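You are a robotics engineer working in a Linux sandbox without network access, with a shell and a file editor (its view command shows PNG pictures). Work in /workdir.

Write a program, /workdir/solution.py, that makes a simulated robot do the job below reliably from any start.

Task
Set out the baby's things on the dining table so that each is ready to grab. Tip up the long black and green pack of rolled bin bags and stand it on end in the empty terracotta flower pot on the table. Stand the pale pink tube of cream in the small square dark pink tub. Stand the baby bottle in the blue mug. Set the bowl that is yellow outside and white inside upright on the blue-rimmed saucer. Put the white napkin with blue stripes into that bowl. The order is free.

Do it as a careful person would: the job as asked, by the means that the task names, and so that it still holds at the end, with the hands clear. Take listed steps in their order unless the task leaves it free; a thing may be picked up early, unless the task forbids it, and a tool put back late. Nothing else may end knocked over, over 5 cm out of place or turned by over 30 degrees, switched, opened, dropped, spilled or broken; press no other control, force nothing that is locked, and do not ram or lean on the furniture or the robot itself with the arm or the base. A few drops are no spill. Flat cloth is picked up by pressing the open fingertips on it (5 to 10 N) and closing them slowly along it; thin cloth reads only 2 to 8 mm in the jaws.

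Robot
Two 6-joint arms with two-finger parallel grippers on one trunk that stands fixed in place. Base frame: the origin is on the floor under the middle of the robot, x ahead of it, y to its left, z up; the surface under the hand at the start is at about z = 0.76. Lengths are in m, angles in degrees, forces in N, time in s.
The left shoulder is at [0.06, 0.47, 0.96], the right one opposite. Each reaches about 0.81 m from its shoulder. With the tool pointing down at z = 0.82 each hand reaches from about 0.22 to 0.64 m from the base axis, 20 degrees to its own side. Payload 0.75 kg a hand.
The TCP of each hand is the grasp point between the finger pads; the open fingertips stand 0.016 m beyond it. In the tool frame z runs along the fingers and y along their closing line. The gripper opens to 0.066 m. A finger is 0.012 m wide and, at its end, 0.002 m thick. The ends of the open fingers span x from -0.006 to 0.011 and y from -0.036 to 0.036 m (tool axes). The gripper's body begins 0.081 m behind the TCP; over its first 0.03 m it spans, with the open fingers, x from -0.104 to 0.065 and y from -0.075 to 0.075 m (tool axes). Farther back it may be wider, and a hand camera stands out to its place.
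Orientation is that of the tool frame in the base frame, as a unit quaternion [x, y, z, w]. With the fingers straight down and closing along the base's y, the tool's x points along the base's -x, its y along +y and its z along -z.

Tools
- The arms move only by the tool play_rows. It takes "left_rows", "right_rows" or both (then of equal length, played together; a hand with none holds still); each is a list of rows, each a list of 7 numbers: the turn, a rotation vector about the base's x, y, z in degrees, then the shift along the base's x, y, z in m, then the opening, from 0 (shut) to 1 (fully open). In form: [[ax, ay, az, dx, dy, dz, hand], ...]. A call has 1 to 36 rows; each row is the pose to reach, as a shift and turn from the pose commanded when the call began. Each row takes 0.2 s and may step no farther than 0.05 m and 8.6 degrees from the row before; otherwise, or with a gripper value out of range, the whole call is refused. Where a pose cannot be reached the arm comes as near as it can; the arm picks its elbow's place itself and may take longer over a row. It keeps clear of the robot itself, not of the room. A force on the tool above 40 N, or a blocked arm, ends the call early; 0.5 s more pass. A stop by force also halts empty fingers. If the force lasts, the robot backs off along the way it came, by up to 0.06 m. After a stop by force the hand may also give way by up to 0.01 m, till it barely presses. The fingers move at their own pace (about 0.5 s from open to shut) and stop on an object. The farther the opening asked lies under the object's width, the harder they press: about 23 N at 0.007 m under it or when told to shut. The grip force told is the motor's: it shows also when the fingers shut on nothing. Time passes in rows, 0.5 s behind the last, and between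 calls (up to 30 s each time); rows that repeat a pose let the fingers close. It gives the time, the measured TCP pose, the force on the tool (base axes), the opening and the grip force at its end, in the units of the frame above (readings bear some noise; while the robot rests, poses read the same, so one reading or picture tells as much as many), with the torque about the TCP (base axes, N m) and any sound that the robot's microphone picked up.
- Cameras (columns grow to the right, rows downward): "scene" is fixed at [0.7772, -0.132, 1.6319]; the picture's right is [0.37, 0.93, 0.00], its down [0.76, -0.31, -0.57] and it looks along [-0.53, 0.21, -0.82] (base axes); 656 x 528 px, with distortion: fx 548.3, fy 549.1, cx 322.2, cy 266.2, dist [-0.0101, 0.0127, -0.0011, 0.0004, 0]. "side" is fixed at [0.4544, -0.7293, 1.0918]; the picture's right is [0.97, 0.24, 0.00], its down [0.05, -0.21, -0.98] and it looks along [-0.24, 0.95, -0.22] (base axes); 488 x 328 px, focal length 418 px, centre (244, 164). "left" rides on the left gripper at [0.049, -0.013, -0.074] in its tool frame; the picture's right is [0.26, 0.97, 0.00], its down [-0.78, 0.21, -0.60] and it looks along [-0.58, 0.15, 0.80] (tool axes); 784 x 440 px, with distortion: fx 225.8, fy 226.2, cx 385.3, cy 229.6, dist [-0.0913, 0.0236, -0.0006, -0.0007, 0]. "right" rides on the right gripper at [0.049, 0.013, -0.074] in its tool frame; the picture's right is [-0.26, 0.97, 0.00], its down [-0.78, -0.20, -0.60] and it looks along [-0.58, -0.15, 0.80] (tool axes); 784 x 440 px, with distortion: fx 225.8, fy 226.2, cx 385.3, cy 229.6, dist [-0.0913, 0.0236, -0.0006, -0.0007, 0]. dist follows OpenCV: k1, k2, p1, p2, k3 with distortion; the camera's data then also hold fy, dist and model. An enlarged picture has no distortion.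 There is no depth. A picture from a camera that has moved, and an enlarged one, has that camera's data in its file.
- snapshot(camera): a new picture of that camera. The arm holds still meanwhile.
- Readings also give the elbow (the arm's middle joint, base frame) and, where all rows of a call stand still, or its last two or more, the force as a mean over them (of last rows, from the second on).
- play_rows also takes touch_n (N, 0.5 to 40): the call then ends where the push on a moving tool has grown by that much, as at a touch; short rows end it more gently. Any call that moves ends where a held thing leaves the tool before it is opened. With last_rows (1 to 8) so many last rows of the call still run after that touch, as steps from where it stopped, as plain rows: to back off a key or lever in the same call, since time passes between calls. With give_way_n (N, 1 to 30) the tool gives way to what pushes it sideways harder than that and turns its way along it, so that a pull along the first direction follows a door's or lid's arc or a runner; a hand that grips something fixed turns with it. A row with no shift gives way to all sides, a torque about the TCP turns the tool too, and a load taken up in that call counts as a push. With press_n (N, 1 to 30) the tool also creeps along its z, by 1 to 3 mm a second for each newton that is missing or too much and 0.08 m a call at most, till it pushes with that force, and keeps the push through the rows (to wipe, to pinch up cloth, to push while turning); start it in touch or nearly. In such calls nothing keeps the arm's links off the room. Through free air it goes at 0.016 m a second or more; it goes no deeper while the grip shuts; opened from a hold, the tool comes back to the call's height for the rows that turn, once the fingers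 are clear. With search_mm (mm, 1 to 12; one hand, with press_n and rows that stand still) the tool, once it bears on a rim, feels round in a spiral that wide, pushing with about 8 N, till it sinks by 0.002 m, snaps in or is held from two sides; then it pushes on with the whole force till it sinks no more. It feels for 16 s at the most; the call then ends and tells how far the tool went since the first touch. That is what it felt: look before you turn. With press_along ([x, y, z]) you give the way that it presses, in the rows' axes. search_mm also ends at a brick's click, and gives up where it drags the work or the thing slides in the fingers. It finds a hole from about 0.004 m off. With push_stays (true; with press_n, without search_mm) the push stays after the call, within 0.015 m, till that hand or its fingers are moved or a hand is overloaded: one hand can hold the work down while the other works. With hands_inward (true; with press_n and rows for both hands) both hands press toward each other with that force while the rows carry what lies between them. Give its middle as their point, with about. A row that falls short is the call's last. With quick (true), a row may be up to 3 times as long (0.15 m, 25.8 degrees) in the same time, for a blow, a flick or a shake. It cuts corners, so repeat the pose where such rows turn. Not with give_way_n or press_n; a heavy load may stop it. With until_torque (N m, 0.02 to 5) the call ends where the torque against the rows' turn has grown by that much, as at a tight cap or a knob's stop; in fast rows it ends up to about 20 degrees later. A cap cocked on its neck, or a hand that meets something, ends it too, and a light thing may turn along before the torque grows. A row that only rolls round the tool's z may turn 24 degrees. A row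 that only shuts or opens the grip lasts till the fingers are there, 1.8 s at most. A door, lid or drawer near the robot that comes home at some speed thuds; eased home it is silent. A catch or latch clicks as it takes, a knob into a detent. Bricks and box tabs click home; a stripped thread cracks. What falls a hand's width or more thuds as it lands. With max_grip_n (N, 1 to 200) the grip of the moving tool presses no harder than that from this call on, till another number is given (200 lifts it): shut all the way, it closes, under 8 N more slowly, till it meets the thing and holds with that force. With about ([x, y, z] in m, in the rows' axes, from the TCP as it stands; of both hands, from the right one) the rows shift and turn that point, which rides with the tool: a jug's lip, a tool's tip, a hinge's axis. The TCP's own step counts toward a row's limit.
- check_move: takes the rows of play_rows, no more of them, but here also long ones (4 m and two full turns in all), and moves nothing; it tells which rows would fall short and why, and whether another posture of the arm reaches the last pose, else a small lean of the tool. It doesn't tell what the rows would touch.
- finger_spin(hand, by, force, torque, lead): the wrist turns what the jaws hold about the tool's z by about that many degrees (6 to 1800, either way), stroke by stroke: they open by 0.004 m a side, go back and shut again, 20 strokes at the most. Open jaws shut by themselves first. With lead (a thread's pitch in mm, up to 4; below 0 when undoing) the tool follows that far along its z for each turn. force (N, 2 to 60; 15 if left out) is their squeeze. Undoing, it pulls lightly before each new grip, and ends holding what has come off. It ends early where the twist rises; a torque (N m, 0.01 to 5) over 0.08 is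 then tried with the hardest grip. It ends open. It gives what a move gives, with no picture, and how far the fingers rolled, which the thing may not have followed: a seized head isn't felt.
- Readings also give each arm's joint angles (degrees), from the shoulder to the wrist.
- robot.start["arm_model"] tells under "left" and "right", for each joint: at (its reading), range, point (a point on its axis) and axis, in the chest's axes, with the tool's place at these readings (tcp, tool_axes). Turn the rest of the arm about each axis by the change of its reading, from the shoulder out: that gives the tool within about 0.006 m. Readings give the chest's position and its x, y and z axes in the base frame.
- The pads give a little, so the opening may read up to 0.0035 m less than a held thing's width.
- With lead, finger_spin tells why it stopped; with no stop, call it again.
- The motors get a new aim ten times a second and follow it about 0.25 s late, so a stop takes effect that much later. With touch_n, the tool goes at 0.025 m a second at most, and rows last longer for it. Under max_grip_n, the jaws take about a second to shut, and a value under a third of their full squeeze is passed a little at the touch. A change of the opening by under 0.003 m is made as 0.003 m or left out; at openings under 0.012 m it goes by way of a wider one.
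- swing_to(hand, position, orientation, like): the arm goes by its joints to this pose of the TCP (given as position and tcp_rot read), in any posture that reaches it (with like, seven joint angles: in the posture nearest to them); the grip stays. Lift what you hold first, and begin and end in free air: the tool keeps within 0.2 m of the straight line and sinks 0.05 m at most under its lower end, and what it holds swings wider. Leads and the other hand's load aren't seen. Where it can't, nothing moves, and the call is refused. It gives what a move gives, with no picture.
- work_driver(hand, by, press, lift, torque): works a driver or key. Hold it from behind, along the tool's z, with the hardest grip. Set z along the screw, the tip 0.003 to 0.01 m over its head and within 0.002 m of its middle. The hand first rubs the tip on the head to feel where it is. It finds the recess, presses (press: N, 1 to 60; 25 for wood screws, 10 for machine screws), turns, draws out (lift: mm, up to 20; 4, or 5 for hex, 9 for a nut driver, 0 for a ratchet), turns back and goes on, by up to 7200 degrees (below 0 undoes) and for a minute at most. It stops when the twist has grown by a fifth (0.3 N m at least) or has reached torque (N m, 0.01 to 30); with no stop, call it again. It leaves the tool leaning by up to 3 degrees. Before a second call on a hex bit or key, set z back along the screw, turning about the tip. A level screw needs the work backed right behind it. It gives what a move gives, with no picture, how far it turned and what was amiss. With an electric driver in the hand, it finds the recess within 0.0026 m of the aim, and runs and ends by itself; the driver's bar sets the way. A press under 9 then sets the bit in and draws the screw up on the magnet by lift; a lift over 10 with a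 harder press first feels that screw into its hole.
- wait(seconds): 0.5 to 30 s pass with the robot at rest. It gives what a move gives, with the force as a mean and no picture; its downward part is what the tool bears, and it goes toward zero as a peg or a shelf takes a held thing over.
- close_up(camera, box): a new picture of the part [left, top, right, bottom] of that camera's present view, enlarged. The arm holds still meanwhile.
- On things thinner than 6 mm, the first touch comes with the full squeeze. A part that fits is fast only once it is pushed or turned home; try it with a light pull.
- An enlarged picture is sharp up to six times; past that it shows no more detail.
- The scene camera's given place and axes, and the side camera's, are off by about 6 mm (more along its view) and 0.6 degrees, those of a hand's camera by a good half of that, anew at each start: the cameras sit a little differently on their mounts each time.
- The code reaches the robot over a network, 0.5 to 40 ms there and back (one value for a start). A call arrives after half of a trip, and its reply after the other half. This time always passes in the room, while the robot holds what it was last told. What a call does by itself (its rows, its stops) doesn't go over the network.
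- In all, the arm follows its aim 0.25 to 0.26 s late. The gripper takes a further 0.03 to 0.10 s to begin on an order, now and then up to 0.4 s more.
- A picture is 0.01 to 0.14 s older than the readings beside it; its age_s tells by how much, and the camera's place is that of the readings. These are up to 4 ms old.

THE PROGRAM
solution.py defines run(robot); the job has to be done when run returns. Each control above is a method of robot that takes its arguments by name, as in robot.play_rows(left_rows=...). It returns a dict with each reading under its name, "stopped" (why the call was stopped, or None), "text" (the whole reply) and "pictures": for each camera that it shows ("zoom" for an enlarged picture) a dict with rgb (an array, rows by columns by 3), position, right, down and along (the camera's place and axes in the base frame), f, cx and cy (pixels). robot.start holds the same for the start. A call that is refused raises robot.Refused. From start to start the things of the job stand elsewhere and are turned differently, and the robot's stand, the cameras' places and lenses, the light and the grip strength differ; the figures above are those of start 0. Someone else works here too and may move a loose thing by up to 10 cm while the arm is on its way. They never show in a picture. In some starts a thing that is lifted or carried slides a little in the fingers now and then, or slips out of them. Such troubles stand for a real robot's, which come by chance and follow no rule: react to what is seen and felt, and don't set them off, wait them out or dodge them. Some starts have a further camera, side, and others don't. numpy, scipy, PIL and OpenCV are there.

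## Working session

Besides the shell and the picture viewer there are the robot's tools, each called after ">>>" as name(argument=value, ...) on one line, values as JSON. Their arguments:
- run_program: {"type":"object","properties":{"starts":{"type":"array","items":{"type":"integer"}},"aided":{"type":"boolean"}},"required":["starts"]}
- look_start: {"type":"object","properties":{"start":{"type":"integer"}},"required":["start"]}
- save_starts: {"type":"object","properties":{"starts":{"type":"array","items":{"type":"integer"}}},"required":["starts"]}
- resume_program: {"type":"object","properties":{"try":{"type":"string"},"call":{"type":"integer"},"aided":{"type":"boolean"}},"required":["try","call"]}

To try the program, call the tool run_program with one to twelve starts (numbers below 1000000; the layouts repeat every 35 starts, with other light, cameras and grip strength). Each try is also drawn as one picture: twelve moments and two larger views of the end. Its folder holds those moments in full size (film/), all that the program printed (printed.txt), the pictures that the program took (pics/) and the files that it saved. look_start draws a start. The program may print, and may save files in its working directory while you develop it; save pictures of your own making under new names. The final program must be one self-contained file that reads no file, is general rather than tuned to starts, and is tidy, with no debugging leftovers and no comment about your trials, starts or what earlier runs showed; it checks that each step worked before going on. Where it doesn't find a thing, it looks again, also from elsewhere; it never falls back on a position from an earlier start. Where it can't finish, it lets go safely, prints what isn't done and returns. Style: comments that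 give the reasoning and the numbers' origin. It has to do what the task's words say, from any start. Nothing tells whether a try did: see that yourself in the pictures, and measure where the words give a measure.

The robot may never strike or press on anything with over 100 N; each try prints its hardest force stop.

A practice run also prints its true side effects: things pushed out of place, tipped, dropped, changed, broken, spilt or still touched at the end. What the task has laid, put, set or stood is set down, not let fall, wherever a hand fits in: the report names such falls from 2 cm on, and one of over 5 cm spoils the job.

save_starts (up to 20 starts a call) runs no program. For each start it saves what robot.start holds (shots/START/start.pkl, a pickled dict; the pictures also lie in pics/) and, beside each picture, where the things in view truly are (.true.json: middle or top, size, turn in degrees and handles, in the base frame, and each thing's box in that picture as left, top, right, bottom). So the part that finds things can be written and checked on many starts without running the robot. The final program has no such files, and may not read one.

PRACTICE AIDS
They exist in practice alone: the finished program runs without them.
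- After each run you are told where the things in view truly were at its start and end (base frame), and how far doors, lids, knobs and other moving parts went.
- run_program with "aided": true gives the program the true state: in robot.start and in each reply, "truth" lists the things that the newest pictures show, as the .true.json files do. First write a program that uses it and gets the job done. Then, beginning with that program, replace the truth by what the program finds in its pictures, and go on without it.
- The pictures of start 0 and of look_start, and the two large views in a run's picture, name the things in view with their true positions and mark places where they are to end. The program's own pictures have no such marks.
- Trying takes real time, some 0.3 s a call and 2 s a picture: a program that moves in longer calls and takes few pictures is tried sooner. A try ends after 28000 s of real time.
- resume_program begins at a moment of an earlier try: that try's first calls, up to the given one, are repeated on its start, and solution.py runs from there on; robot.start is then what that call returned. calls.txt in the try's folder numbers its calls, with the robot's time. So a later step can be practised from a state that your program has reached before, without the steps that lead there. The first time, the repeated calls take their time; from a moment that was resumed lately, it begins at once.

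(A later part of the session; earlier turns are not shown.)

```bash
cd /workdir && ls runs/010_start0 && cat runs/010_start0/log.txt | tail -80
```

```text
calls.txt
dbg.pkl
film
film.png
log.txt
look000.jpg
look001.jpg
look002.jpg
look003.jpg
look004.jpg
look005.jpg
look006.jpg
look007.jpg
look008.jpg
look009.jpg
look010.jpg
look011.jpg
look012.jpg
look013.jpg
look014.jpg
look015.jpg
look016.jpg
look017.jpg
look018.jpg
look019.jpg
look020.jpg
look021.jpg
n_0pressed_left.jpg
n_0pressed_scene.jpg
n_0pressed_side.jpg
n_1closed_left.jpg
n_1closed_scene.jpg
n_1closed_side.jpg
n_2up_left.jpg
n_2up_scene.jpg
n_2up_side.jpg
n_3up_left.jpg
n_3up_scene.jpg
n_3up_side.jpg
n_4over_left.jpg
n_4over_scene.jpg
n_4over_side.jpg
n_5down_left.jpg
n_5down_scene.jpg
n_5down_side.jpg
n_6down_left.jpg
n_6down_scene.jpg
n_6down_side.jpg
n_7out_left.jpg
n_7out_scene.jpg
n_7out_side.jpg
n_8rest_left.jpg
n_8rest_scene.jpg
n_8rest_side.jpg
pics
printed.txt
solution.py
 41.0 #22 look 4 left hand by [ 0.1 -0.1 -0. ] [-0.7 -0.3 -0.2] shift [ 6. -1.  0.] 
 45.5 #23   move left to [260.3 201.  786.1] tilt 38 len 28 top 809 err [-0.3  0.1 -0.1] [-1.1 -0.4  0.2] w 65.9
 48.1 #24   width 0 -> 48.6 force 8.9 hand moved [ 1.2 -1.1 -0.6]
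 53.9 #25   move left to [260.3 201.  891.3] tilt 6 len 105 top 891 err [ 0.6  0.4 -0.4] [-0.7  2.8 -2.8] w 47.0
 55.0 #26   move left to [260.3 201.  891.3] tilt 6 len 4 top 891 err [0.3 0.2 0.1] [ 0.1 -0.5 -0.7] w 47.0
 56.1 #27   width 0 -> 46.9 force 22.6 hand moved [ 0.3 -1.1  0. ]
 56.1 #30 look 5 left hand by [-0.5 -0.7  0. ] [ 2.3 -3.1  2.7] shift [ 6. -2.  0.]  | pack* err [ 0.5  0.3 -1.6] tilt 24/65 z 0.850 sup pack 0.68/86
 62.2 #31   move left to [ 393.9  192.1 1031.9] tilt 20 len 315 top 1059 err [-0.4  1.  -0.1] [ 0.6 -1.4  0.2] w 46.7
 62.2 #34 look 6 left hand by [-0.1 -0.2 -0.1] [ 1.4 -0.1 -2.7] shift [ 6. -2.  0.]  | pack* err [ 1.6  1.1 -0.6] tilt 10/79 z 0.982 sup pack 0.71/96
 64.4 #35   move left to [ 395.1  191.5 1022. ] tilt 19 len 7 top 1029 err [ 0.7  1.  -0.3] [  0.4  -0.3 -10.5] w 46.7
 65.7 #36   move left to [ 395.1  191.5 1022. ] tilt 19 len 10 top 1022 err [ 0.1 -0.2  0. ] [ 0.7 -0.7  1.7] w 46.7
 65.7 #39 look 7 left hand by [-0.1 -0.   0.1] [-0.3  0.1  1.2] shift [ 7. -2.  0.]  | pack* err [ 0.8  0.2 -1.5] tilt 9/80 z 0.977 sup pack 0.65/92
 67.7 #40   move left to [ 395.9  191.6 1023.2] tilt 20 len 2 top 1025 err [-0.4  0.1  0.1] [-0.7 -0.2 -0.6] w 46.7
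 67.7 #43 look 8 left hand by [ 0.  -0.1 -0.1] [-0.   0.4  0.1] shift [ 6. -2. -0.]  | pack* err [ 0.6  0.  -1.3] tilt 10/81 z 0.975 sup pack 0.68/89
 70.0 #44   move left to [396.1 191.8 995.9] tilt 20 len 27 top 1023 err [-0.5 -0.4 -0.2] [-1.5  1.6  5.4] w 46.7
 71.2 #45   move left to [396.1 191.8 995.9] tilt 20 len 6 top 1001 err [ 0.1 -0.1  0.1] [ 0.1 -0.1  0.6] w 46.7
 71.2 #48 look 9 left hand by [-0.1  0.   0.1] [-0.1 -0.1  0. ] shift [ 7. -2. -0.]  | pack* err [ 0.7  0.2 -1. ] tilt 9/81 z 0.948 sup pack 0.79/77
 73.6 #49   move left to [ 396.6  191.4 1023.3] tilt 20 len 27 top 1023 err [ 0.5  0.7 -0.1] [ 1.  -1.  -7.2] w 46.7
 74.7 #50   move left to [ 396.6  191.4 1023.3] tilt 20 len 7 top 1023 err [-0.2 -0.   0.1] [0.3 0.4 1. ] w 46.7
 74.7 #53 look 10 left hand by [ 0.  -0.1  0. ] [-0.2  0.   0.6] shift [ 7. -2. -0.]  | pack* err [ 0.1  0.8 -0.8] tilt 9/81 z 0.976 sup pack 0.70/92
 77.2 #54   move left to [396.8 191.6 996.5] tilt 20 len 28 top 1025 err [-0.4 -0.4 -0.1] [-1.4  1.3  5.6] w 46.7
 78.3 #55   move left to [396.8 191.6 996.5] tilt 20 len 6 top 1002 err [-0.2 -0.2  0.1] [-0.1 -0.4  0.8] w 46.7
 78.3 #58 look 11 left hand by [ 0.   0.  -0.1] [-0.4 -0.  -0.1] shift [ 7. -2. -0.]  | pack* err [ 0.4  0.1 -0.5] tilt 9/82 z 0.948 sup pack 0.74/78
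 82.2 #59   move left to [396.6 191.5 914.3] tilt 20 len 83 top 997 err [-0.1  0.2 -0.3] [-1.8  0.6  0.3] w 46.7
 83.5 #60   move left to [396.6 191.5 907.3] tilt 20 len 8 top 915 err [ 0.2 -0.6 -0.1] [0.8 1.8 4.2] w 46.7
 85.0 #61   width 66 -> 65.9 force 0.5 hand moved [ 0.4  0.4 -4.1]
 87.1 #62   move left to [385.1 177.  963.6] tilt 21 len 60 top 964 err [0.3 0.4 0.2] [ 1.8 -2.  -3.8] w 65.9
 87.1 #65 look 12 left hand by [ 0.  -0.1  0.1] [-0.  -0.2  0. ] shift [ 7. -2. -0.]  | pack* err [ 1.2  0.5 -2.4] tilt 6/82 z 0.862 sup pack 0.81/68
 87.1 #65 PLAN bowl left cost 2.7 (array([ -0.1, -27.5, -96.1]), array([ 0., 61., 56.]), array([  0. , -27.6, -96.1]), np.float64(0.036))
 87.1 #65   route cost 33.8
 96.3 #66   move left to [542.8 146.7 903.4] tilt 16 len 349 top 1020 err [2.6 1.1 0.8] [-2.2  1.9 -0.9] w 36.0
 96.3 #69 look 13 left hand by [ 0.4  0.  -0.4] [ 0.6  2.7 -1.9] shift [ 7. -2. -0.]  | pack* err [ 2.6  2.8 -2. ] tilt 10/75 z 0.860 sup pack 0.55/56
 98.3 #70   move left to [543.1 146.6 873.4] tilt 16 len 28 top 901 err [0.1 0.1 0. ] [-1.1 -0.3  0.5] w 36.0
 98.3 #73 look 14 left hand by [-0.   0.  -0.1] [-0.2  0.   0.2] shift [ 7. -2. -0.]  | pack* err [ 2.5  2.8 -2.1] tilt 10/75 z 0.860 sup pack 0.63/59
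100.4 #74   move left to [543.  138.1 844.6] tilt 16 len 31 top 874 err [-0.1  0.2 -0.1] [-0.9  0.8 -1.5] w 36.0
100.4 #77 look 15 left hand by [ 0.  -0.1 -0. ] [-0.2 -0.9  0.2] shift [ 6. -2. -0.]  | pack* err [ 2.2  2.7 -2.2] tilt 11/75 z 0.860 sup pack 0.63/59
102.5 #78   move left to [542.6 129.2 815.7] tilt 16 len 29 top 843 err [ 0.  -0.3  0.1] [ 0.4 -2.2  2.4] w 36.0
103.7 #79   move left to [542.6 129.2 815.7] tilt 16 len 3 top 818 err [-0.  0. -0.] [-0.8  1.8 -3.9] w 36.0
104.8 #80   move left to [542.6 129.2 815.7] tilt 16 len 4 top 816 err [ 0.1  0.2 -0.1] [ 0.8 -0.4  3.2] w 36.0
106.9 #81   width 0 -> 3.5 force 23.1 hand moved [-0.1 -0.5 -1.3]
108.7 #82   move left to [543.3 128.2 847.6] tilt 16 len 30 top 848 err [ 0.6  1.2 -0.3] [ -2.5   1.4 -16.5] w 3.5
108.7 #85 look 16 left hand by [-0.1 -0.1 -0. ] [ 0.2 -0.6  0.7] shift [ 6. -2. -0.]  | bowl* err [ 0.1 -1.1 -0.7] tilt 2/2 z 0.808 | pack* err [ 1.9  2.6 -2.2] tilt 11/75 z 0.860 sup bowl 0.94/61 sup pack 0.63/59
119.6 #87   move left to [330.2 374.2 857.5] tilt 13 len 744 top 997 err [-1.8  0.7 -0. ] [-5.6  0.7 10.9] w 3.5
119.6 #90 look 17 left hand by [-0.2 -0.3  0.4] [ 0.2 -0.5 -0.7] shift [ 7. -2. -0.]  | bowl* err [-0.1  0.3 -0.3] tilt 2/2 z 0.843 | pack* err [ 0.9  2.6 -2.3] tilt 11/75 z 0.860 sup bowl 0.78/51 sup pack 0.63/55
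121.7 #91   move left to [331.4 374.6 849.1] tilt 14 len 20 top 868 err [-0.1 -0.2 -0. ] [ 1.7 -0.8  0.5] w 3.5
122.8 #92   move left to [331.4 374.6 849.1] tilt 14 len 2 top 850 err [0.1 0.3 0.2] [-2.2  1.1 -1.8] w 3.5
122.8 #95 look 18 left hand by [0.  0.1 0. ] [-0.4 -0.4 -0.1] shift [ 7. -2. -0.]  | bowl* err [-0.4  0.2 -0.7] tilt 1/1 z 0.822 | pack* err [ 0.8  2.8 -2.7] tilt 11/75 z 0.860 sup bowl 0.86/50 sup pack 0.64/48
124.7 #96   move left to [331.6 374.3 839.6] tilt 14 len 8 top 847 err [-0.1  0.  -0.1] [-0.7  0.4  0.3] w 3.5
124.7 #99 look 19 left hand by [ 0.  -0.1 -0. ] [-0.1 -0.2 -0. ] shift [ 7. -2. -0.]  | bowl* err [-0.3 -0.  -0.4] tilt 0/0 z 0.814 | pack* err [ 0.5  3.  -2.9] tilt 11/75 z 0.860 sup bowl 0.87/50 sup pack 0.64/44
126.5 #100   move left to [331.5 374.6 833.2] tilt 14 len 7 top 840 err [ 0.2 -0.1 -0.4] [0.  0.1 1. ] w 3.5
128.1 #101   move left to [331.5 374.6 826.2] tilt 14 len 8 top 834 err [-0.3  0.1  0.1] [ 0.3 -0.3  0.4] w 3.5
129.8 #102   width 36 -> 35.7 force 0.1 hand moved [ 0.  -0.3 -0.8]
131.9 #103   move left to [344.6 381.1 884.1] tilt 14 len 60 top 884 err [ 0.3  0.1 -0.1] [ 2.1 -1.3 -0.1] w 35.7
131.9 #106 look 20 left hand by [0.1 0.1 0.1] [-0.   0.9  1.1] shift [ 7. -2. -0.]  | bowl* err [ 0.  -0.  -0.6] tilt 0/0 z 0.800 | pack* err [ 0.   3.  -2.9] tilt 12/75 z 0.860 sup bowl 0.90/65 sup pack 0.67/50
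131.9 #106 nap [0.4 0.4 0.8] 90 0.392418513763852
140.4 #107   move left to [437.2 412.8 880. ] tilt 0 len 96 top 885 err [ 1.   1.6 -0.1] [ 0.7  0.2 -0.4] w 65.8
140.4 #110 look 21 left hand by [ 0.1  0.4 -0.1] [-1.1  1.2 -0.3] shift [ 7. -1. -0.]  | bowl* err [-0.4  0.3 -0.9] tilt 0/0 z 0.800 | pack* err [ 0.   3.  -2.9] tilt 12/75 z 0.860 sup bowl 0.81/70 sup pack 0.68/54
140.4 #110 nap [439.2 410.9 764. ]
143.7 #111   move left to [439.2 410.9 788. ] tilt 0 len 91 top 879 err [ 0.2  0.6 -0.2] [-4.2 -0.3 -0.4] w 65.8
144.8 #112   move left to [439.2 410.9 788. ] tilt 0 len 4 top 788 err [ 0.  -0.4  0. ] [ 2.6 -0.6  0.1] w 65.8
147.3 #113 REPLY t: 147.3 | left_position: [0.4373, 0.4131, 0.7785] | left_tcp_rot: [-0.704, 0.71, 0.019, 0.005] | left_wrist_force: [-11.0, 0.8, 9.4] | left_mean force: [-10.22, 0.99, 10.38] | left_moment: [-0.11, -0.05, -0.01] | left_gripper_width: 0.0659 | left_grasp_force: 1.0 | left_joint angles: [9.4, 26.4, 0.0, 111.9, -2.4, 43.1, 100.8] | left_elbow: [0.244, 0.4389, 1.202] | right_position: [0.1675, -0.325, 1.0682] | right_tcp_rot: [-0.343, 0.939, 0.011, -0.004] | right_wrist_force: [0.3, 0.1, 0.0] | right_mean force: [0.12, 0.41, 0.0] | right_moment: [-0.02, 0.0, 0.01] | right_gripper_width: 0.0659 | right_grasp_force: 0.1 | right_joint angles: [52.1, -34.2, 0.0, 119.2, 1.3, 94.8, 12.0] | right_elbow: [-0.0128, -0.5639, 1.2418] | left joints allow a turn about the tool's z of: [270.0, -70.0] | chest position: [-0.0004, -0.0001, 0.96] | chest axes: [[1.0, 0.0, 0.0002], [0.0, 1.0, 0.0001], [-0.0002
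147.3 #114 TRUTH 0pressed {'centre': [0.433, 0.421, 0.763], 'corners': [[0.524, 0.36, 0.771], [0.525, 0.47, 0.772], [0.348, 0.47, 0.76], [0.348, 0.36, 0.76]], 'top_z': 0.775, 'lies_open': 0.28} w 65.9 [444.4 410.8 779.4]
156.7 #117 REPLY t: 156.7 | left_position: [0.4413, 0.4132, 0.7778] | left_tcp_rot: [-0.704, 0.71, 0.011, 0.009] | left_wrist_force: [0.1, -0.5, 14.2] | left_mean force: [-4.64, 0.22, 12.14] | left_moment: [-0.01, 0.4, 0.04] | left_gripper_width: 0.0018 | left_grasp_force: 22.6 | left_joint angles: [9.3, 26.5, 0.0, 111.8, -2.3, 42.1, 100.5] | left_elbow: [0.2449, 0.44, 1.202] | right_position: [0.1675, -0.325, 1.0682] | right_tcp_rot: [-0.343, 0.939, 0.011, -0.004] | right_wrist_force: [0.8, 0.3, 0.2] | right_mean force: [0.16, 0.3, 0.11] | right_moment: [0.0, 0.0, -0.04] | right_gripper_width: 0.0659 | right_grasp_force: 0.1 | right_joint angles: [52.1, -34.2, 0.0, 119.2, 1.3, 94.8, 12.0] | right_elbow: [-0.0128, -0.5639, 1.2418] | left joints allow a turn about the tool's z of: [270.0, -70.0] | chest position: [-0.0004, -0.0001, 0.96] | chest axes: [[1.0, 0.0, 0.0002], [0.0, 1.0, 0.0002], [-0.0002, -0.
156.7 #118 TRUTH 1closed {'centre': [0.444, 0.419, 0.765], 'corners': [[0.505, 0.361, 0.776], [0.506, 0.469, 0.777], [0.387, 0.464, 0.761], [0.395, 0.359, 0.767]], 'top_z': 0.801, 'lies_open': 0.19} w 1.8 [448.5 411.1 778.9]
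159.7 #121   move left to [439.2 410.9 888. ] tilt 0 len 110 top 888 err [0.1 1.8 0.3] [-6.5  0.6 -9.3] w 1.8
159.7 #122 TRUTH 2up {'centre': [0.426, 0.418, 0.801], 'corners': [[0.474, 0.364, 0.789], [0.457, 0.472, 0.784], [0.365, 0.458, 0.761], [0.377, 0.358, 0.76]], 'top_z': 0.885, 'lies_open': 0.16} w 1.8 [432.8 411.5 878.7]
162.9 #125   move left to [ 439.2  410.9 1008. ] tilt 0 len 129 top 1008 err [ 0.3  0.2 -0.3] [ 2.9 -1.6  0.5] w 1.8
162.9 #126 TRUTH 3up {'centre': [0.437, 0.4, 0.896], 'corners': [[0.516, 0.4, 0.808], [0.439, 0.47, 0.936], [0.361, 0.37, 0.889], [0.421, 0.333, 0.803]], 'top_z': 1.01, 'lies_open': 0.17} w 1.8 [ 442.1  409.3 1008.5]
167.0 #129   move left to [ 277.   348.3 1016.4] tilt 0 len 176 top 1016 err [-0.2 -0.7  0.2] [-1.2  1.   5.6] w 1.8
167.0 #130 TRUTH 4over {'centre': [0.276, 0.337, 0.911], 'corners': [[0.356, 0.332, 0.824], [0.309, 0.419, 0.819], [0.198, 0.309, 0.901], [0.256, 0.265, 0.821]], 'top_z': 1.024, 'lies_open': 0.22} w 1.8 [ 275.8  349.4 1022. ]
170.0 #133   move left to [277.  348.3 906.4] tilt 0 len 116 top 1022 err [ 0.2 -0.3  0. ] [-1.3  1.8 -0.1] w 1.8
170.0 #134 TRUTH 5down {'centre': [0.301, 0.328, 0.823], 'corners': [[0.38, 0.405, 0.773], [0.261, 0.402, 0.874], [0.226, 0.293, 0.821], [0.306, 0.253, 0.771]], 'top_z': 0.914, 'lies_open': 0.24} w 1.8 [275.8 350.1 906.2]
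172.4 #137   move left to [277.  348.3 826.4] tilt 0 len 80 top 906 err [ 0.1 -0.1  0.1] [-0.7  0.9  1. ] w 1.8
172.4 #138 TRUTH 6down {'centre': [0.301, 0.327, 0.798], 'corners': [[0.381, 0.402, 0.76], [0.255, 0.391, 0.82], [0.232, 0.289, 0.818], [0.331, 0.265, 0.76]], 'top_z': 0.85, 'lies_open': 0.25} w 1.8 [276.4 349.2 827.3]
174.0 #141   width 40 -> 39.8 force 0.1 hand moved [-1.3  0.4 -1.4]
176.7 #142   move left to [277.  348.3 926.4] tilt 0 len 100 top 926 err [-0.2 -0.1 -0.1] [ 3.8 -2.4  0.1] w 39.8
176.7 #143 TRUTH 7out {'centre': [0.302, 0.328, 0.796], 'corners': [[0.379, 0.402, 0.76], [0.262, 0.403, 0.814], [0.233, 0.288, 0.818], [0.331, 0.265, 0.76]], 'top_z': 0.849, 'lies_open': 0.25} w 39.8 [280.8 345.9 926.5]
183.8 #146   move left to [ 170.  320. 1060.] tilt 0 len 175 top 1060 err [0.1 1.  0.2] [1.1 0.2 2.1] w 65.9
183.8 #147 TRUTH 8rest {'centre': [0.302, 0.328, 0.796], 'corners': [[0.379, 0.402, 0.76], [0.262, 0.403, 0.814], [0.233, 0.288, 0.818], [0.331, 0.265, 0.76]], 'top_z': 0.849, 'lies_open': 0.25} w 65.9 [ 171.1  320.2 1062.1]
183.8 #149 END real 807 s {'play_rows': (55, 666), 'snapshotscene': (31, 40), 'snapshotside': (31, 21), 'snapshotleft': (31, 37), 'snapshotright': (1, 1)}
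```

```bash
cd /workdir && cat dev/x_nap.py && cat src/f_job.py && cat src/c_arm.py
```

```text
_run0=run
def run(robot):
    global _W
    _init=World.__init__
    def init(s,r):
        global _W
        _W=s; _init(s,r)
    World.__init__=init
    _run0(robot); world=_W; arm=world.arms['left']
    def tr(tag):
        for cam in('scene','side','left'):
            o=robot.snapshot(camera=cam); T=[t for t in o['truth'] if t['name']=='napkin']
            cv2.imwrite('n_%s_%s.jpg'%(tag,cam),o['pictures'][cam]['rgb'][...,::-1])
            if T and cam=='scene': _log('TRUTH',tag,{k:v for k,v in T[0].items() if k in('centre','corners','top_z','lies_open')},'w %.1f'%(arm.width*1000),arm.pose.p*1000)
    c=world.napkin().mean(0); room=Room(world.all())
    P=Pose(c*[1,1,0]+(TABLE+.03)*UP,turn('z',YAWS)@DOWN); cost=room.visit_cost('left',P,hand_skin(WIDEST),.1)+2*abs(P.R[:,1,1]); k=cost.argmin(); _log('nap',c,YAWS[k],cost[k])
    arm.opening=1.0
    travel(world,arm,P[k].shifted(.09*UP)); world.look(arm); c=world.napkin().mean(0); _log('nap',c*1000)
    p=Pose(c*[1,1,0]+(TABLE+.028)*UP,P[k].R); arm.go(p,tries=2)
    arm.play(np.zeros((10,6)),1.0,press_n=7); tr('0pressed')
    arm.play(np.zeros((24,6)),np.r_[np.linspace(1,0,21)[1:],0,0,0,0],press_n=7,max_grip_n=200); tr('1closed')
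    arm.go(p.shifted(.1*UP)); tr('2up')
    arm.go(p.shifted(.22*UP)); tr('3up')
    b=world.things['bowl'].pose.p
    arm.go(Pose(b+.25*UP,p.R)); tr('4over')
    arm.go(Pose(b+.14*UP,p.R)); tr('5down')
    arm.go(Pose(b+.06*UP,p.R)); tr('6down')
    arm.set_width(.04); arm.go(Pose(b+.16*UP,p.R)); tr('7out')
    rest(world,arm); tr('8rest')


# ------------------------------------------------------------------ the job

# An idle hand waits over the base plate, out of the other arm's way and of the cameras' view of the table.
REST = {side: Pose((0.17, 0.32 * sign, 1.06), turn("z", -40 * sign) @ DOWN) for side, sign in (("left", 1), ("right", -1))}
# Places to look from for a thing that is not found; they are above anything on the table.
LOOKOUTS = [(side, Pose((x, y, 1.04), turn("z", yaw) @ DOWN)) for side, x, y, yaw in (
    ("left", 0.19, 0.16, -10), ("right", 0.20, -0.12, 10), ("left", 0.33, 0.34, -20), ("right", 0.36, -0.05, 30))]
# What the opening reads with the thing in the fingers; shut on nothing it reads under 0.0005.
GRIP_WIDTH = {"tube": (0.015, 0.05), "bottle": (0.04, 0.059), "pack": (0.035, 0.058), "bowl": (0.0012, 0.02)}
LIGHT_GRIP = 9          # N: holds the pack's weight several times over, but lets it swing
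TOO_TIGHT = 100         # a cost from which a move would touch something


def held_by(world, arm):
    return [thing for thing in world.all() if thing.carrier is arm]


def travel(world, arm, goal, hanging=np.zeros((0, 3))):
    """Take the hand, and what it holds, to a pose along a clear route."""
    load = held_by(world, arm)
    room = Room([thing for thing in world.all() if thing not in load])
    points = np.vstack([hand_skin(arm.width if load else max(arm.width, arm.opening * WIDEST)), hanging]
                       + [thing.place.apply(SKINS[thing.name]) for thing in load])
    arm.follow(plan_route(arm.name, arm.pose, goal, room, points)[1], 0.02 if load or len(hanging) else 0.03)


def rest(world, arm):
    if arm.miss(REST[arm.name]) > 0.05:
        arm.opening = 1.0
        travel(world, arm, REST[arm.name])


def use(world, side):
    """The arm on that side, once the other one is out of its way."""
    rest(world, world.arms["right" if side == "left" else "left"])
    return world.arms[side]


def look_around(world, satisfied):
    for side, pose in LOOKOUTS:
        if not satisfied():
            arm = use(world, side)
            travel(world, arm, pose)
            world.look(arm)


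def reach(world, thing, plan):
    """Bring the open hand round the thing, looking on the way. False if the plan no longer holds."""
    arm, planned, moves = use(world, plan.side), plan.grasp(thing), world.moves
    arm.opening = plan.width / WIDEST
    travel(world, arm, within_reach(planned.backed(STAND_OFF).shifted(LIFT * UP), arm.name))
    for distances in ([STAND_OFF], [STAND_OFF / 2], [0, 0, 0]):
        world.look(arm, thing.name)
        if world.moves > moves or apart(planned, plan.grasp(thing)) > 0.025:
            if distances[0] == 0:
                arm.go(arm.pose.backed(STAND_OFF / 2))
            return False
        arm.go(plan.grasp(thing).backed(distances[0]), tries=len(distances))
    if arm.miss(plan.grasp(thing)) > 0.008:
        raise Trouble("the hand did not get to the " + thing.name)
    return True


def check_grip(arm, name):
    low, high = GRIP_WIDTH[name]
    if not low < arm.width < high:
        raise Trouble("the %s is not in the fingers" % name)


def draw_out(world, pack, plan, goal):
    """Slide the lying pack to where the fingers can get round it."""
    arm, planned = world.arms[plan.side], plan.grasp(pack)
    step = planned.step_to(goal)
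    if reach(world, pack, plan):
        arm.set_width(0, max_grip_n=15)
        check_grip(arm, "pack")
        start = arm.pose
        arm.go(plan.grasp(pack).stepped(step).shifted(0.001 * UP), 0.006, tries=2)
        step = start.step_to(arm.pose) * [0, 0, 1, 1, 1, 0]
        pack.place = start.stepped(step) * start.inv() * pack.pose
        world.doubt.reset(pack, pack.leeway(8))
        arm.set_width(plan.width)
        arm.go(arm.pose.backed(STAND_OFF))
        world.look(arm, "pack")


def pick_up(world, name, failed):
    """Take the thing and lift it, or tip it up if it lies. Returns the arm and the plan."""
    drags = []
    for _ in range(7):
        thing, holder, room = world.things[name], world.things[JOBS[name][0]], Room(world.all(name))
        plan = plan_move(thing, holder, room, failed)
        if name == "pack" and thing.lying and plan.cost > 25 and len(drags) < 3:
            drag, goal = plan_drag(thing, room)
            if drag.cost + 8 < plan.cost and apart(drag.grasp(thing), goal) > 0.005:
                drags.append(drag)
                draw_out(world, thing, drag, goal)
                continue
        if plan.cost > TOO_TIGHT:
            raise Trouble("there is no room to take the " + name)
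        failed.append(plan)
        if reach(world, thing, plan):
            break
        failed.pop()
    else:
        raise Trouble("the %s does not stay in place" % name)
    arm, force = world.arms[plan.side], JOBS[name][2]
    tipped = thing.lying
    arm.set_width(0, max_grip_n=LIGHT_GRIP if tipped else force)
    check_grip(arm, name)
    plan.lift = (tipping(thing, thing.pose * plan.footing, plan.taken, plan.held) if tipped
                 else straight(arm.pose, arm.pose.shifted(LIFT * UP)))
    thing.hand_to(arm)
    world.doubt.reset(thing, thing.leeway(3))
    arm.follow(plan.lift, 0.01)
    if tipped:
        arm.go(plan.lift[-1])
        thing.place = (plan.footing * plan.held).inv()
        arm.set_width(0, rows=1, max_grip_n=force)
    check_grip(arm, name)
    world.look(arm, name)
    return arm, plan


def set_down(world, name, arm, plan):
    """Carry the thing over its holder, line it up by eye, lower it and let go."""
    thing, holder, hover = world.things[name], world.things[JOBS[name][0]], hover_height(name)

    def goal(yaw, height=0.0):
        return (seat(name, holder, yaw) * (thing.place * plan.footing).inv()).shifted(height * UP)

    def off(yaw):
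        return arm.miss(goal(yaw, (arm.pose.p - goal(yaw).p)[2]))

    yaw = None
    for _ in range(8):
        if yaw is None or off(yaw) > 0.025:
            cost = Room(world.all(name)).visit_cost(arm.name, goal(YAWS), hand_skin(plan.width), hover)
            if cost.min() > TOO_TIGHT:
                raise Trouble("the %s cannot be set down as it is held" % name)
            yaw = YAWS[np.argmin(cost + 0.5 * abs(joints(goal(YAWS), arm.name) - arm.q).max(1))]
            travel(world, arm, goal(yaw, hover))
        else:
            # In stages, so that a thing that did land on the rim is not pressed on it: over the rim, just inside.
            inside = off(yaw) < 0.005
            arm.go(goal(yaw, max(hover - 0.035, 0.01) if inside else hover - 0.008), 0.008, tries=2)
        check_grip(arm, name)
        world.look(arm, name, holder.name)
        if off(yaw) < 0.006 and (arm.pose.p - goal(yaw).p)[2] < max(hover - 0.029, 0.016):
            break
    else:
        raise Trouble("the %s would not line up with the %s" % (name, holder.name))
    arm.go(goal(yaw, 0.004), 0.008)
    arm.go(goal(yaw, -0.003), 0.004)
    check_grip(arm, name)
    if (arm.pose.p - goal(yaw).p)[2] > 0.012:
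        raise Trouble("the %s does not go down" % name)
    arm.set_width(plan.width)
    thing.hand_to(holder)
    world.doubt.reset(thing, thing.leeway(4))
    arm.go(arm.pose.backed(STAND_OFF))
    world.look(arm, name)


def run(robot):
    world = World(robot)
    for arm in world.arms.values():
        rest(world, arm)
    world.survey()
    look_around(world, lambda: not world.missing())
    for name in ["pack", "bowl"]:
        try:
            set_down(world, name, *pick_up(world, name, []))
            print(name, world.seated(name))
        except Trouble as trouble:
            print(trouble)
            return


# --------------------------------------------------------------------- arms

# The arm as robot.start["arm_model"] describes it: waist, shoulder, elbow and a three-axis wrist.
SHOULDER = {"left": np.array([0.06, 0.47, 0.96]), "right": np.array([0.06, -0.47, 0.96])}
TO_ELBOW, TO_WRIST, TO_TCP = np.array([0.06, 0, 0.3]), 0.3, 0.2
STRETCH = 0.592                 # wrist from shoulder; the arm is straight at 0.606
# Joint ranges in degrees, less a margin; the wrist also stays bent, away from its singular posture.
LIMITS = np.radians([(-100, 100), (-60, 64), (25, 165), (-150, 150), (14, 118), (-165, 165)]).T
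# A joint starts to move only once its command leads it by this much (measured, in degrees).
FRICTION = np.radians([0.2, 0.9, 0.6, 0.1, 0.35, 0.2]) * 0.8
DOWN = np.diag([-1.0, 1.0, -1.0])       # fingers straight down, closing along y


class Trouble(Exception):
    """A step did not work out; the thing in hand is taken up again from a new look."""


def links(q, side):
    """Frames of the upper arm, the forearm and the tool for joint angles (..., 6)."""
    a = np.moveaxis(np.degrees(q), -1, 0)
    upper = Pose(SHOULDER[side], turn("z", a[0]) @ turn("y", a[1]))
    fore = upper * Pose(TO_ELBOW, turn("y", a[2])) * Pose(R=turn("z", a[3]))
    return upper, fore, fore * Pose(TO_WRIST * UP, turn("y", a[4]) @ turn("z", a[5])) * Pose(TO_TCP * UP)


def joints(pose, side):
    """Joint angles for a tool pose, elbow up. Beyond its reach the arm comes out straight."""
    x, y, z = np.moveaxis(pose.backed(TO_TCP).p - SHOULDER[side], -1, 0)
    upper, crook = np.linalg.norm(TO_ELBOW), np.arctan2(TO_ELBOW[0], TO_ELBOW[2])
    bend = np.arccos(np.clip((x * x + y * y + z * z - upper ** 2 - TO_WRIST ** 2) / (2 * upper * TO_WRIST), -1, 1))
    waist, elbow = np.arctan2(y, x), bend + crook
    shoulder = np.arctan2(np.hypot(x, y), z) - np.arctan2(TO_WRIST * np.sin(bend), upper + TO_WRIST * np.cos(bend)) - crook
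    M = turn("y", -np.degrees(shoulder + elbow)) @ turn("z", -np.degrees(waist)) @ pose.R
    return np.stack([waist, shoulder, elbow, np.arctan2(M[..., 1, 2], M[..., 0, 2]),
                     np.arccos(np.clip(M[..., 2, 2], -1, 1)), np.arctan2(M[..., 2, 1], -M[..., 2, 0])], -1)


def joint_margin(q):
    return np.minimum(q - LIMITS[0], LIMITS[1] - q).min(-1)


def straight(start, end, count=8):
    return start.stepped(np.linspace(0, 1, count)[:, None] * start.step_to(end))


def apart(a, b):
    """Distance between two poses; a turn counts as it shows 0.1 m from the origin."""
    step = a.step_to(b)
    return np.hypot(0.1 * np.linalg.norm(step[:3]), np.linalg.norm(step[3:]))


class Arm(Body):
    """One arm. The hand truly lies up to 6 degrees from where it is read; that is carried as an
    offset on each joint, which the pictures of the hand's camera keep correcting."""

    def __init__(self, robot, side):
        super().__init__(None, side)
        self.robot, self.offset, self.lead = robot, np.zeros(6), np.zeros(6)
        self.opening, self.travelled = 1.0, np.zeros(6)
        self.read(robot.start)
        self.mount = self.pose.inv() * camera_pose(robot.start["pictures"][side])

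    def read(self, reply):
        turned = Rotation.from_quat(reply[self.name + "_tcp_rot"]).as_matrix()
        self.q = joints(Pose(reply[self.name + "_position"], turned), self.name)
        self.width = reply[self.name + "_gripper_width"]
        self.correct(0)

    def correct(self, step):
        self.offset = self.offset + step
        self.place = links(self.q + self.offset, self.name)[2]

    def basis(self):
        return self.pose.step_to(links(self.q + self.offset + 1e-5 * np.eye(6), self.name)[2]).T / 1e-5

    def pieces(self):
        """The arm as convex point sets in the base frame."""
        upper, fore, tool = links(self.q + self.offset, self.name)
        return [upper.apply(UPPER_ARM), fore.apply(FOREARM)] + [tool.apply(p) for p in fingers(self.width) + HAND_BODY]

    def play(self, steps, openings, **options):
        rows = np.c_[np.degrees(steps[:, :3]), steps[:, 3:], np.ones(len(steps)) * openings]
        reply = self.robot.play_rows(**{self.name + "_rows": rows.tolist()}, **options)
        before = self.q
        self.read(reply)
        self.travelled += abs(self.q - before)
        self.opening = rows[-1, 6]
        if reply["stopped"] or any("short" in key for key in reply):
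            self.lead = np.zeros(6)
            raise Trouble(reply["stopped"] or "the %s arm fell short" % self.name)
        return reply

    def follow(self, path, pace):
        """Move along an array of true tool poses, by about `pace` metres a row."""
        way = joints(path, self.name) - self.offset
        way[0] = self.q
        steps = path[:-1].step_to(path[1:])
        turns = np.maximum(np.linalg.norm(steps[:, :3], axis=1), abs(np.diff(way, axis=0)).max(1))
        run = np.r_[0, np.cumsum(np.maximum(np.linalg.norm(steps[:, 3:], axis=1) / pace, turns / np.radians(5)) + 1e-6)]
        # One more row at each end for a soft start and stop.
        count = int(np.ceil(run[-1])) + 2
        advance = np.cumsum(np.minimum(np.minimum(np.arange(count), np.arange(count)[::-1]) + 0.5, 1.5))
        wanted = np.stack([np.interp(advance / advance[-1] * run[-1], run, angles) for angles in way.T], 1)
        for part in np.array_split(wanted, -(-count // 36)):
            # Each joint's command leads it in the way it is to go, so that friction leaves no lag.
            start, last, commands = links(self.q + self.lead, self.name)[2], self.q, []
            for q in part:
                self.lead = self.lead + np.clip(np.clip(self.lead + 5 * (q - last), -FRICTION, FRICTION) - self.lead,
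                                                -FRICTION, FRICTION)
                commands.append(q + self.lead)
                last = q
            self.play(start.step_to(links(np.array(commands), self.name)[2]), self.opening)

    def miss(self, pose):
        return apart(self.pose, pose)

    def go(self, pose, pace=0.012, tries=1):
        """Straight move; with more tries, it is repeated until the readings agree to 1.5 mm."""
        for _ in range(tries):
            self.follow(straight(self.pose, pose), pace)
            if self.miss(pose) < 0.0015:
                break

    def set_width(self, width, rows=3, **options):
        openings = np.linspace(self.opening, width / WIDEST, rows + 1)[1:]
        return self.play(np.zeros((rows + 2, 6)), np.r_[openings, openings[-1], openings[-1]], **options)
```

```bash
cd /workdir && python3 - <<'E'
import cv2,numpy as np
d='runs/010_start0/'
tags='0pressed 1closed 2up 3up 4over 5down 6down 8rest'.split()
ims=[cv2.imread(d+'n_%s_side.jpg'%t) for t in tags]
for i,t in zip(ims,tags): cv2.putText(i,t,(5,20),0,.7,(0,0,255),2)
ims=[cv2.resize(i[20:260,60:420],None,fx=1.3,fy=1.3) for i in ims]
cv2.imwrite('/tmp/a.png',np.vstack([np.hstack(ims[:4]),np.hstack(ims[4:])]))
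ims=[cv2.imread(d+'n_%s_scene.jpg'%t) for t in tags]
ims=[cv2.resize(i[60:340,330:650],None,fx=1.45,fy=1.45,interpolation=cv2.INTER_CUBIC) for i in ims]
cv2.imwrite('/tmp/b.png',np.vstack([np.hstack(ims[:4]),np.hstack(ims[4:])]))
ims=[cv2.imread(d+'n_%s_left.jpg'%t) for t in tags]
ims=[cv2.resize(i,None,fx=.6,fy=.6,interpolation=cv2.INTER_CUBIC) for i in ims]
cv2.imwrite('/tmp/c.png',np.vstack([np.hstack(ims[:4]),np.hstack(ims[4:])]))
E
```

```text
(no output)
```

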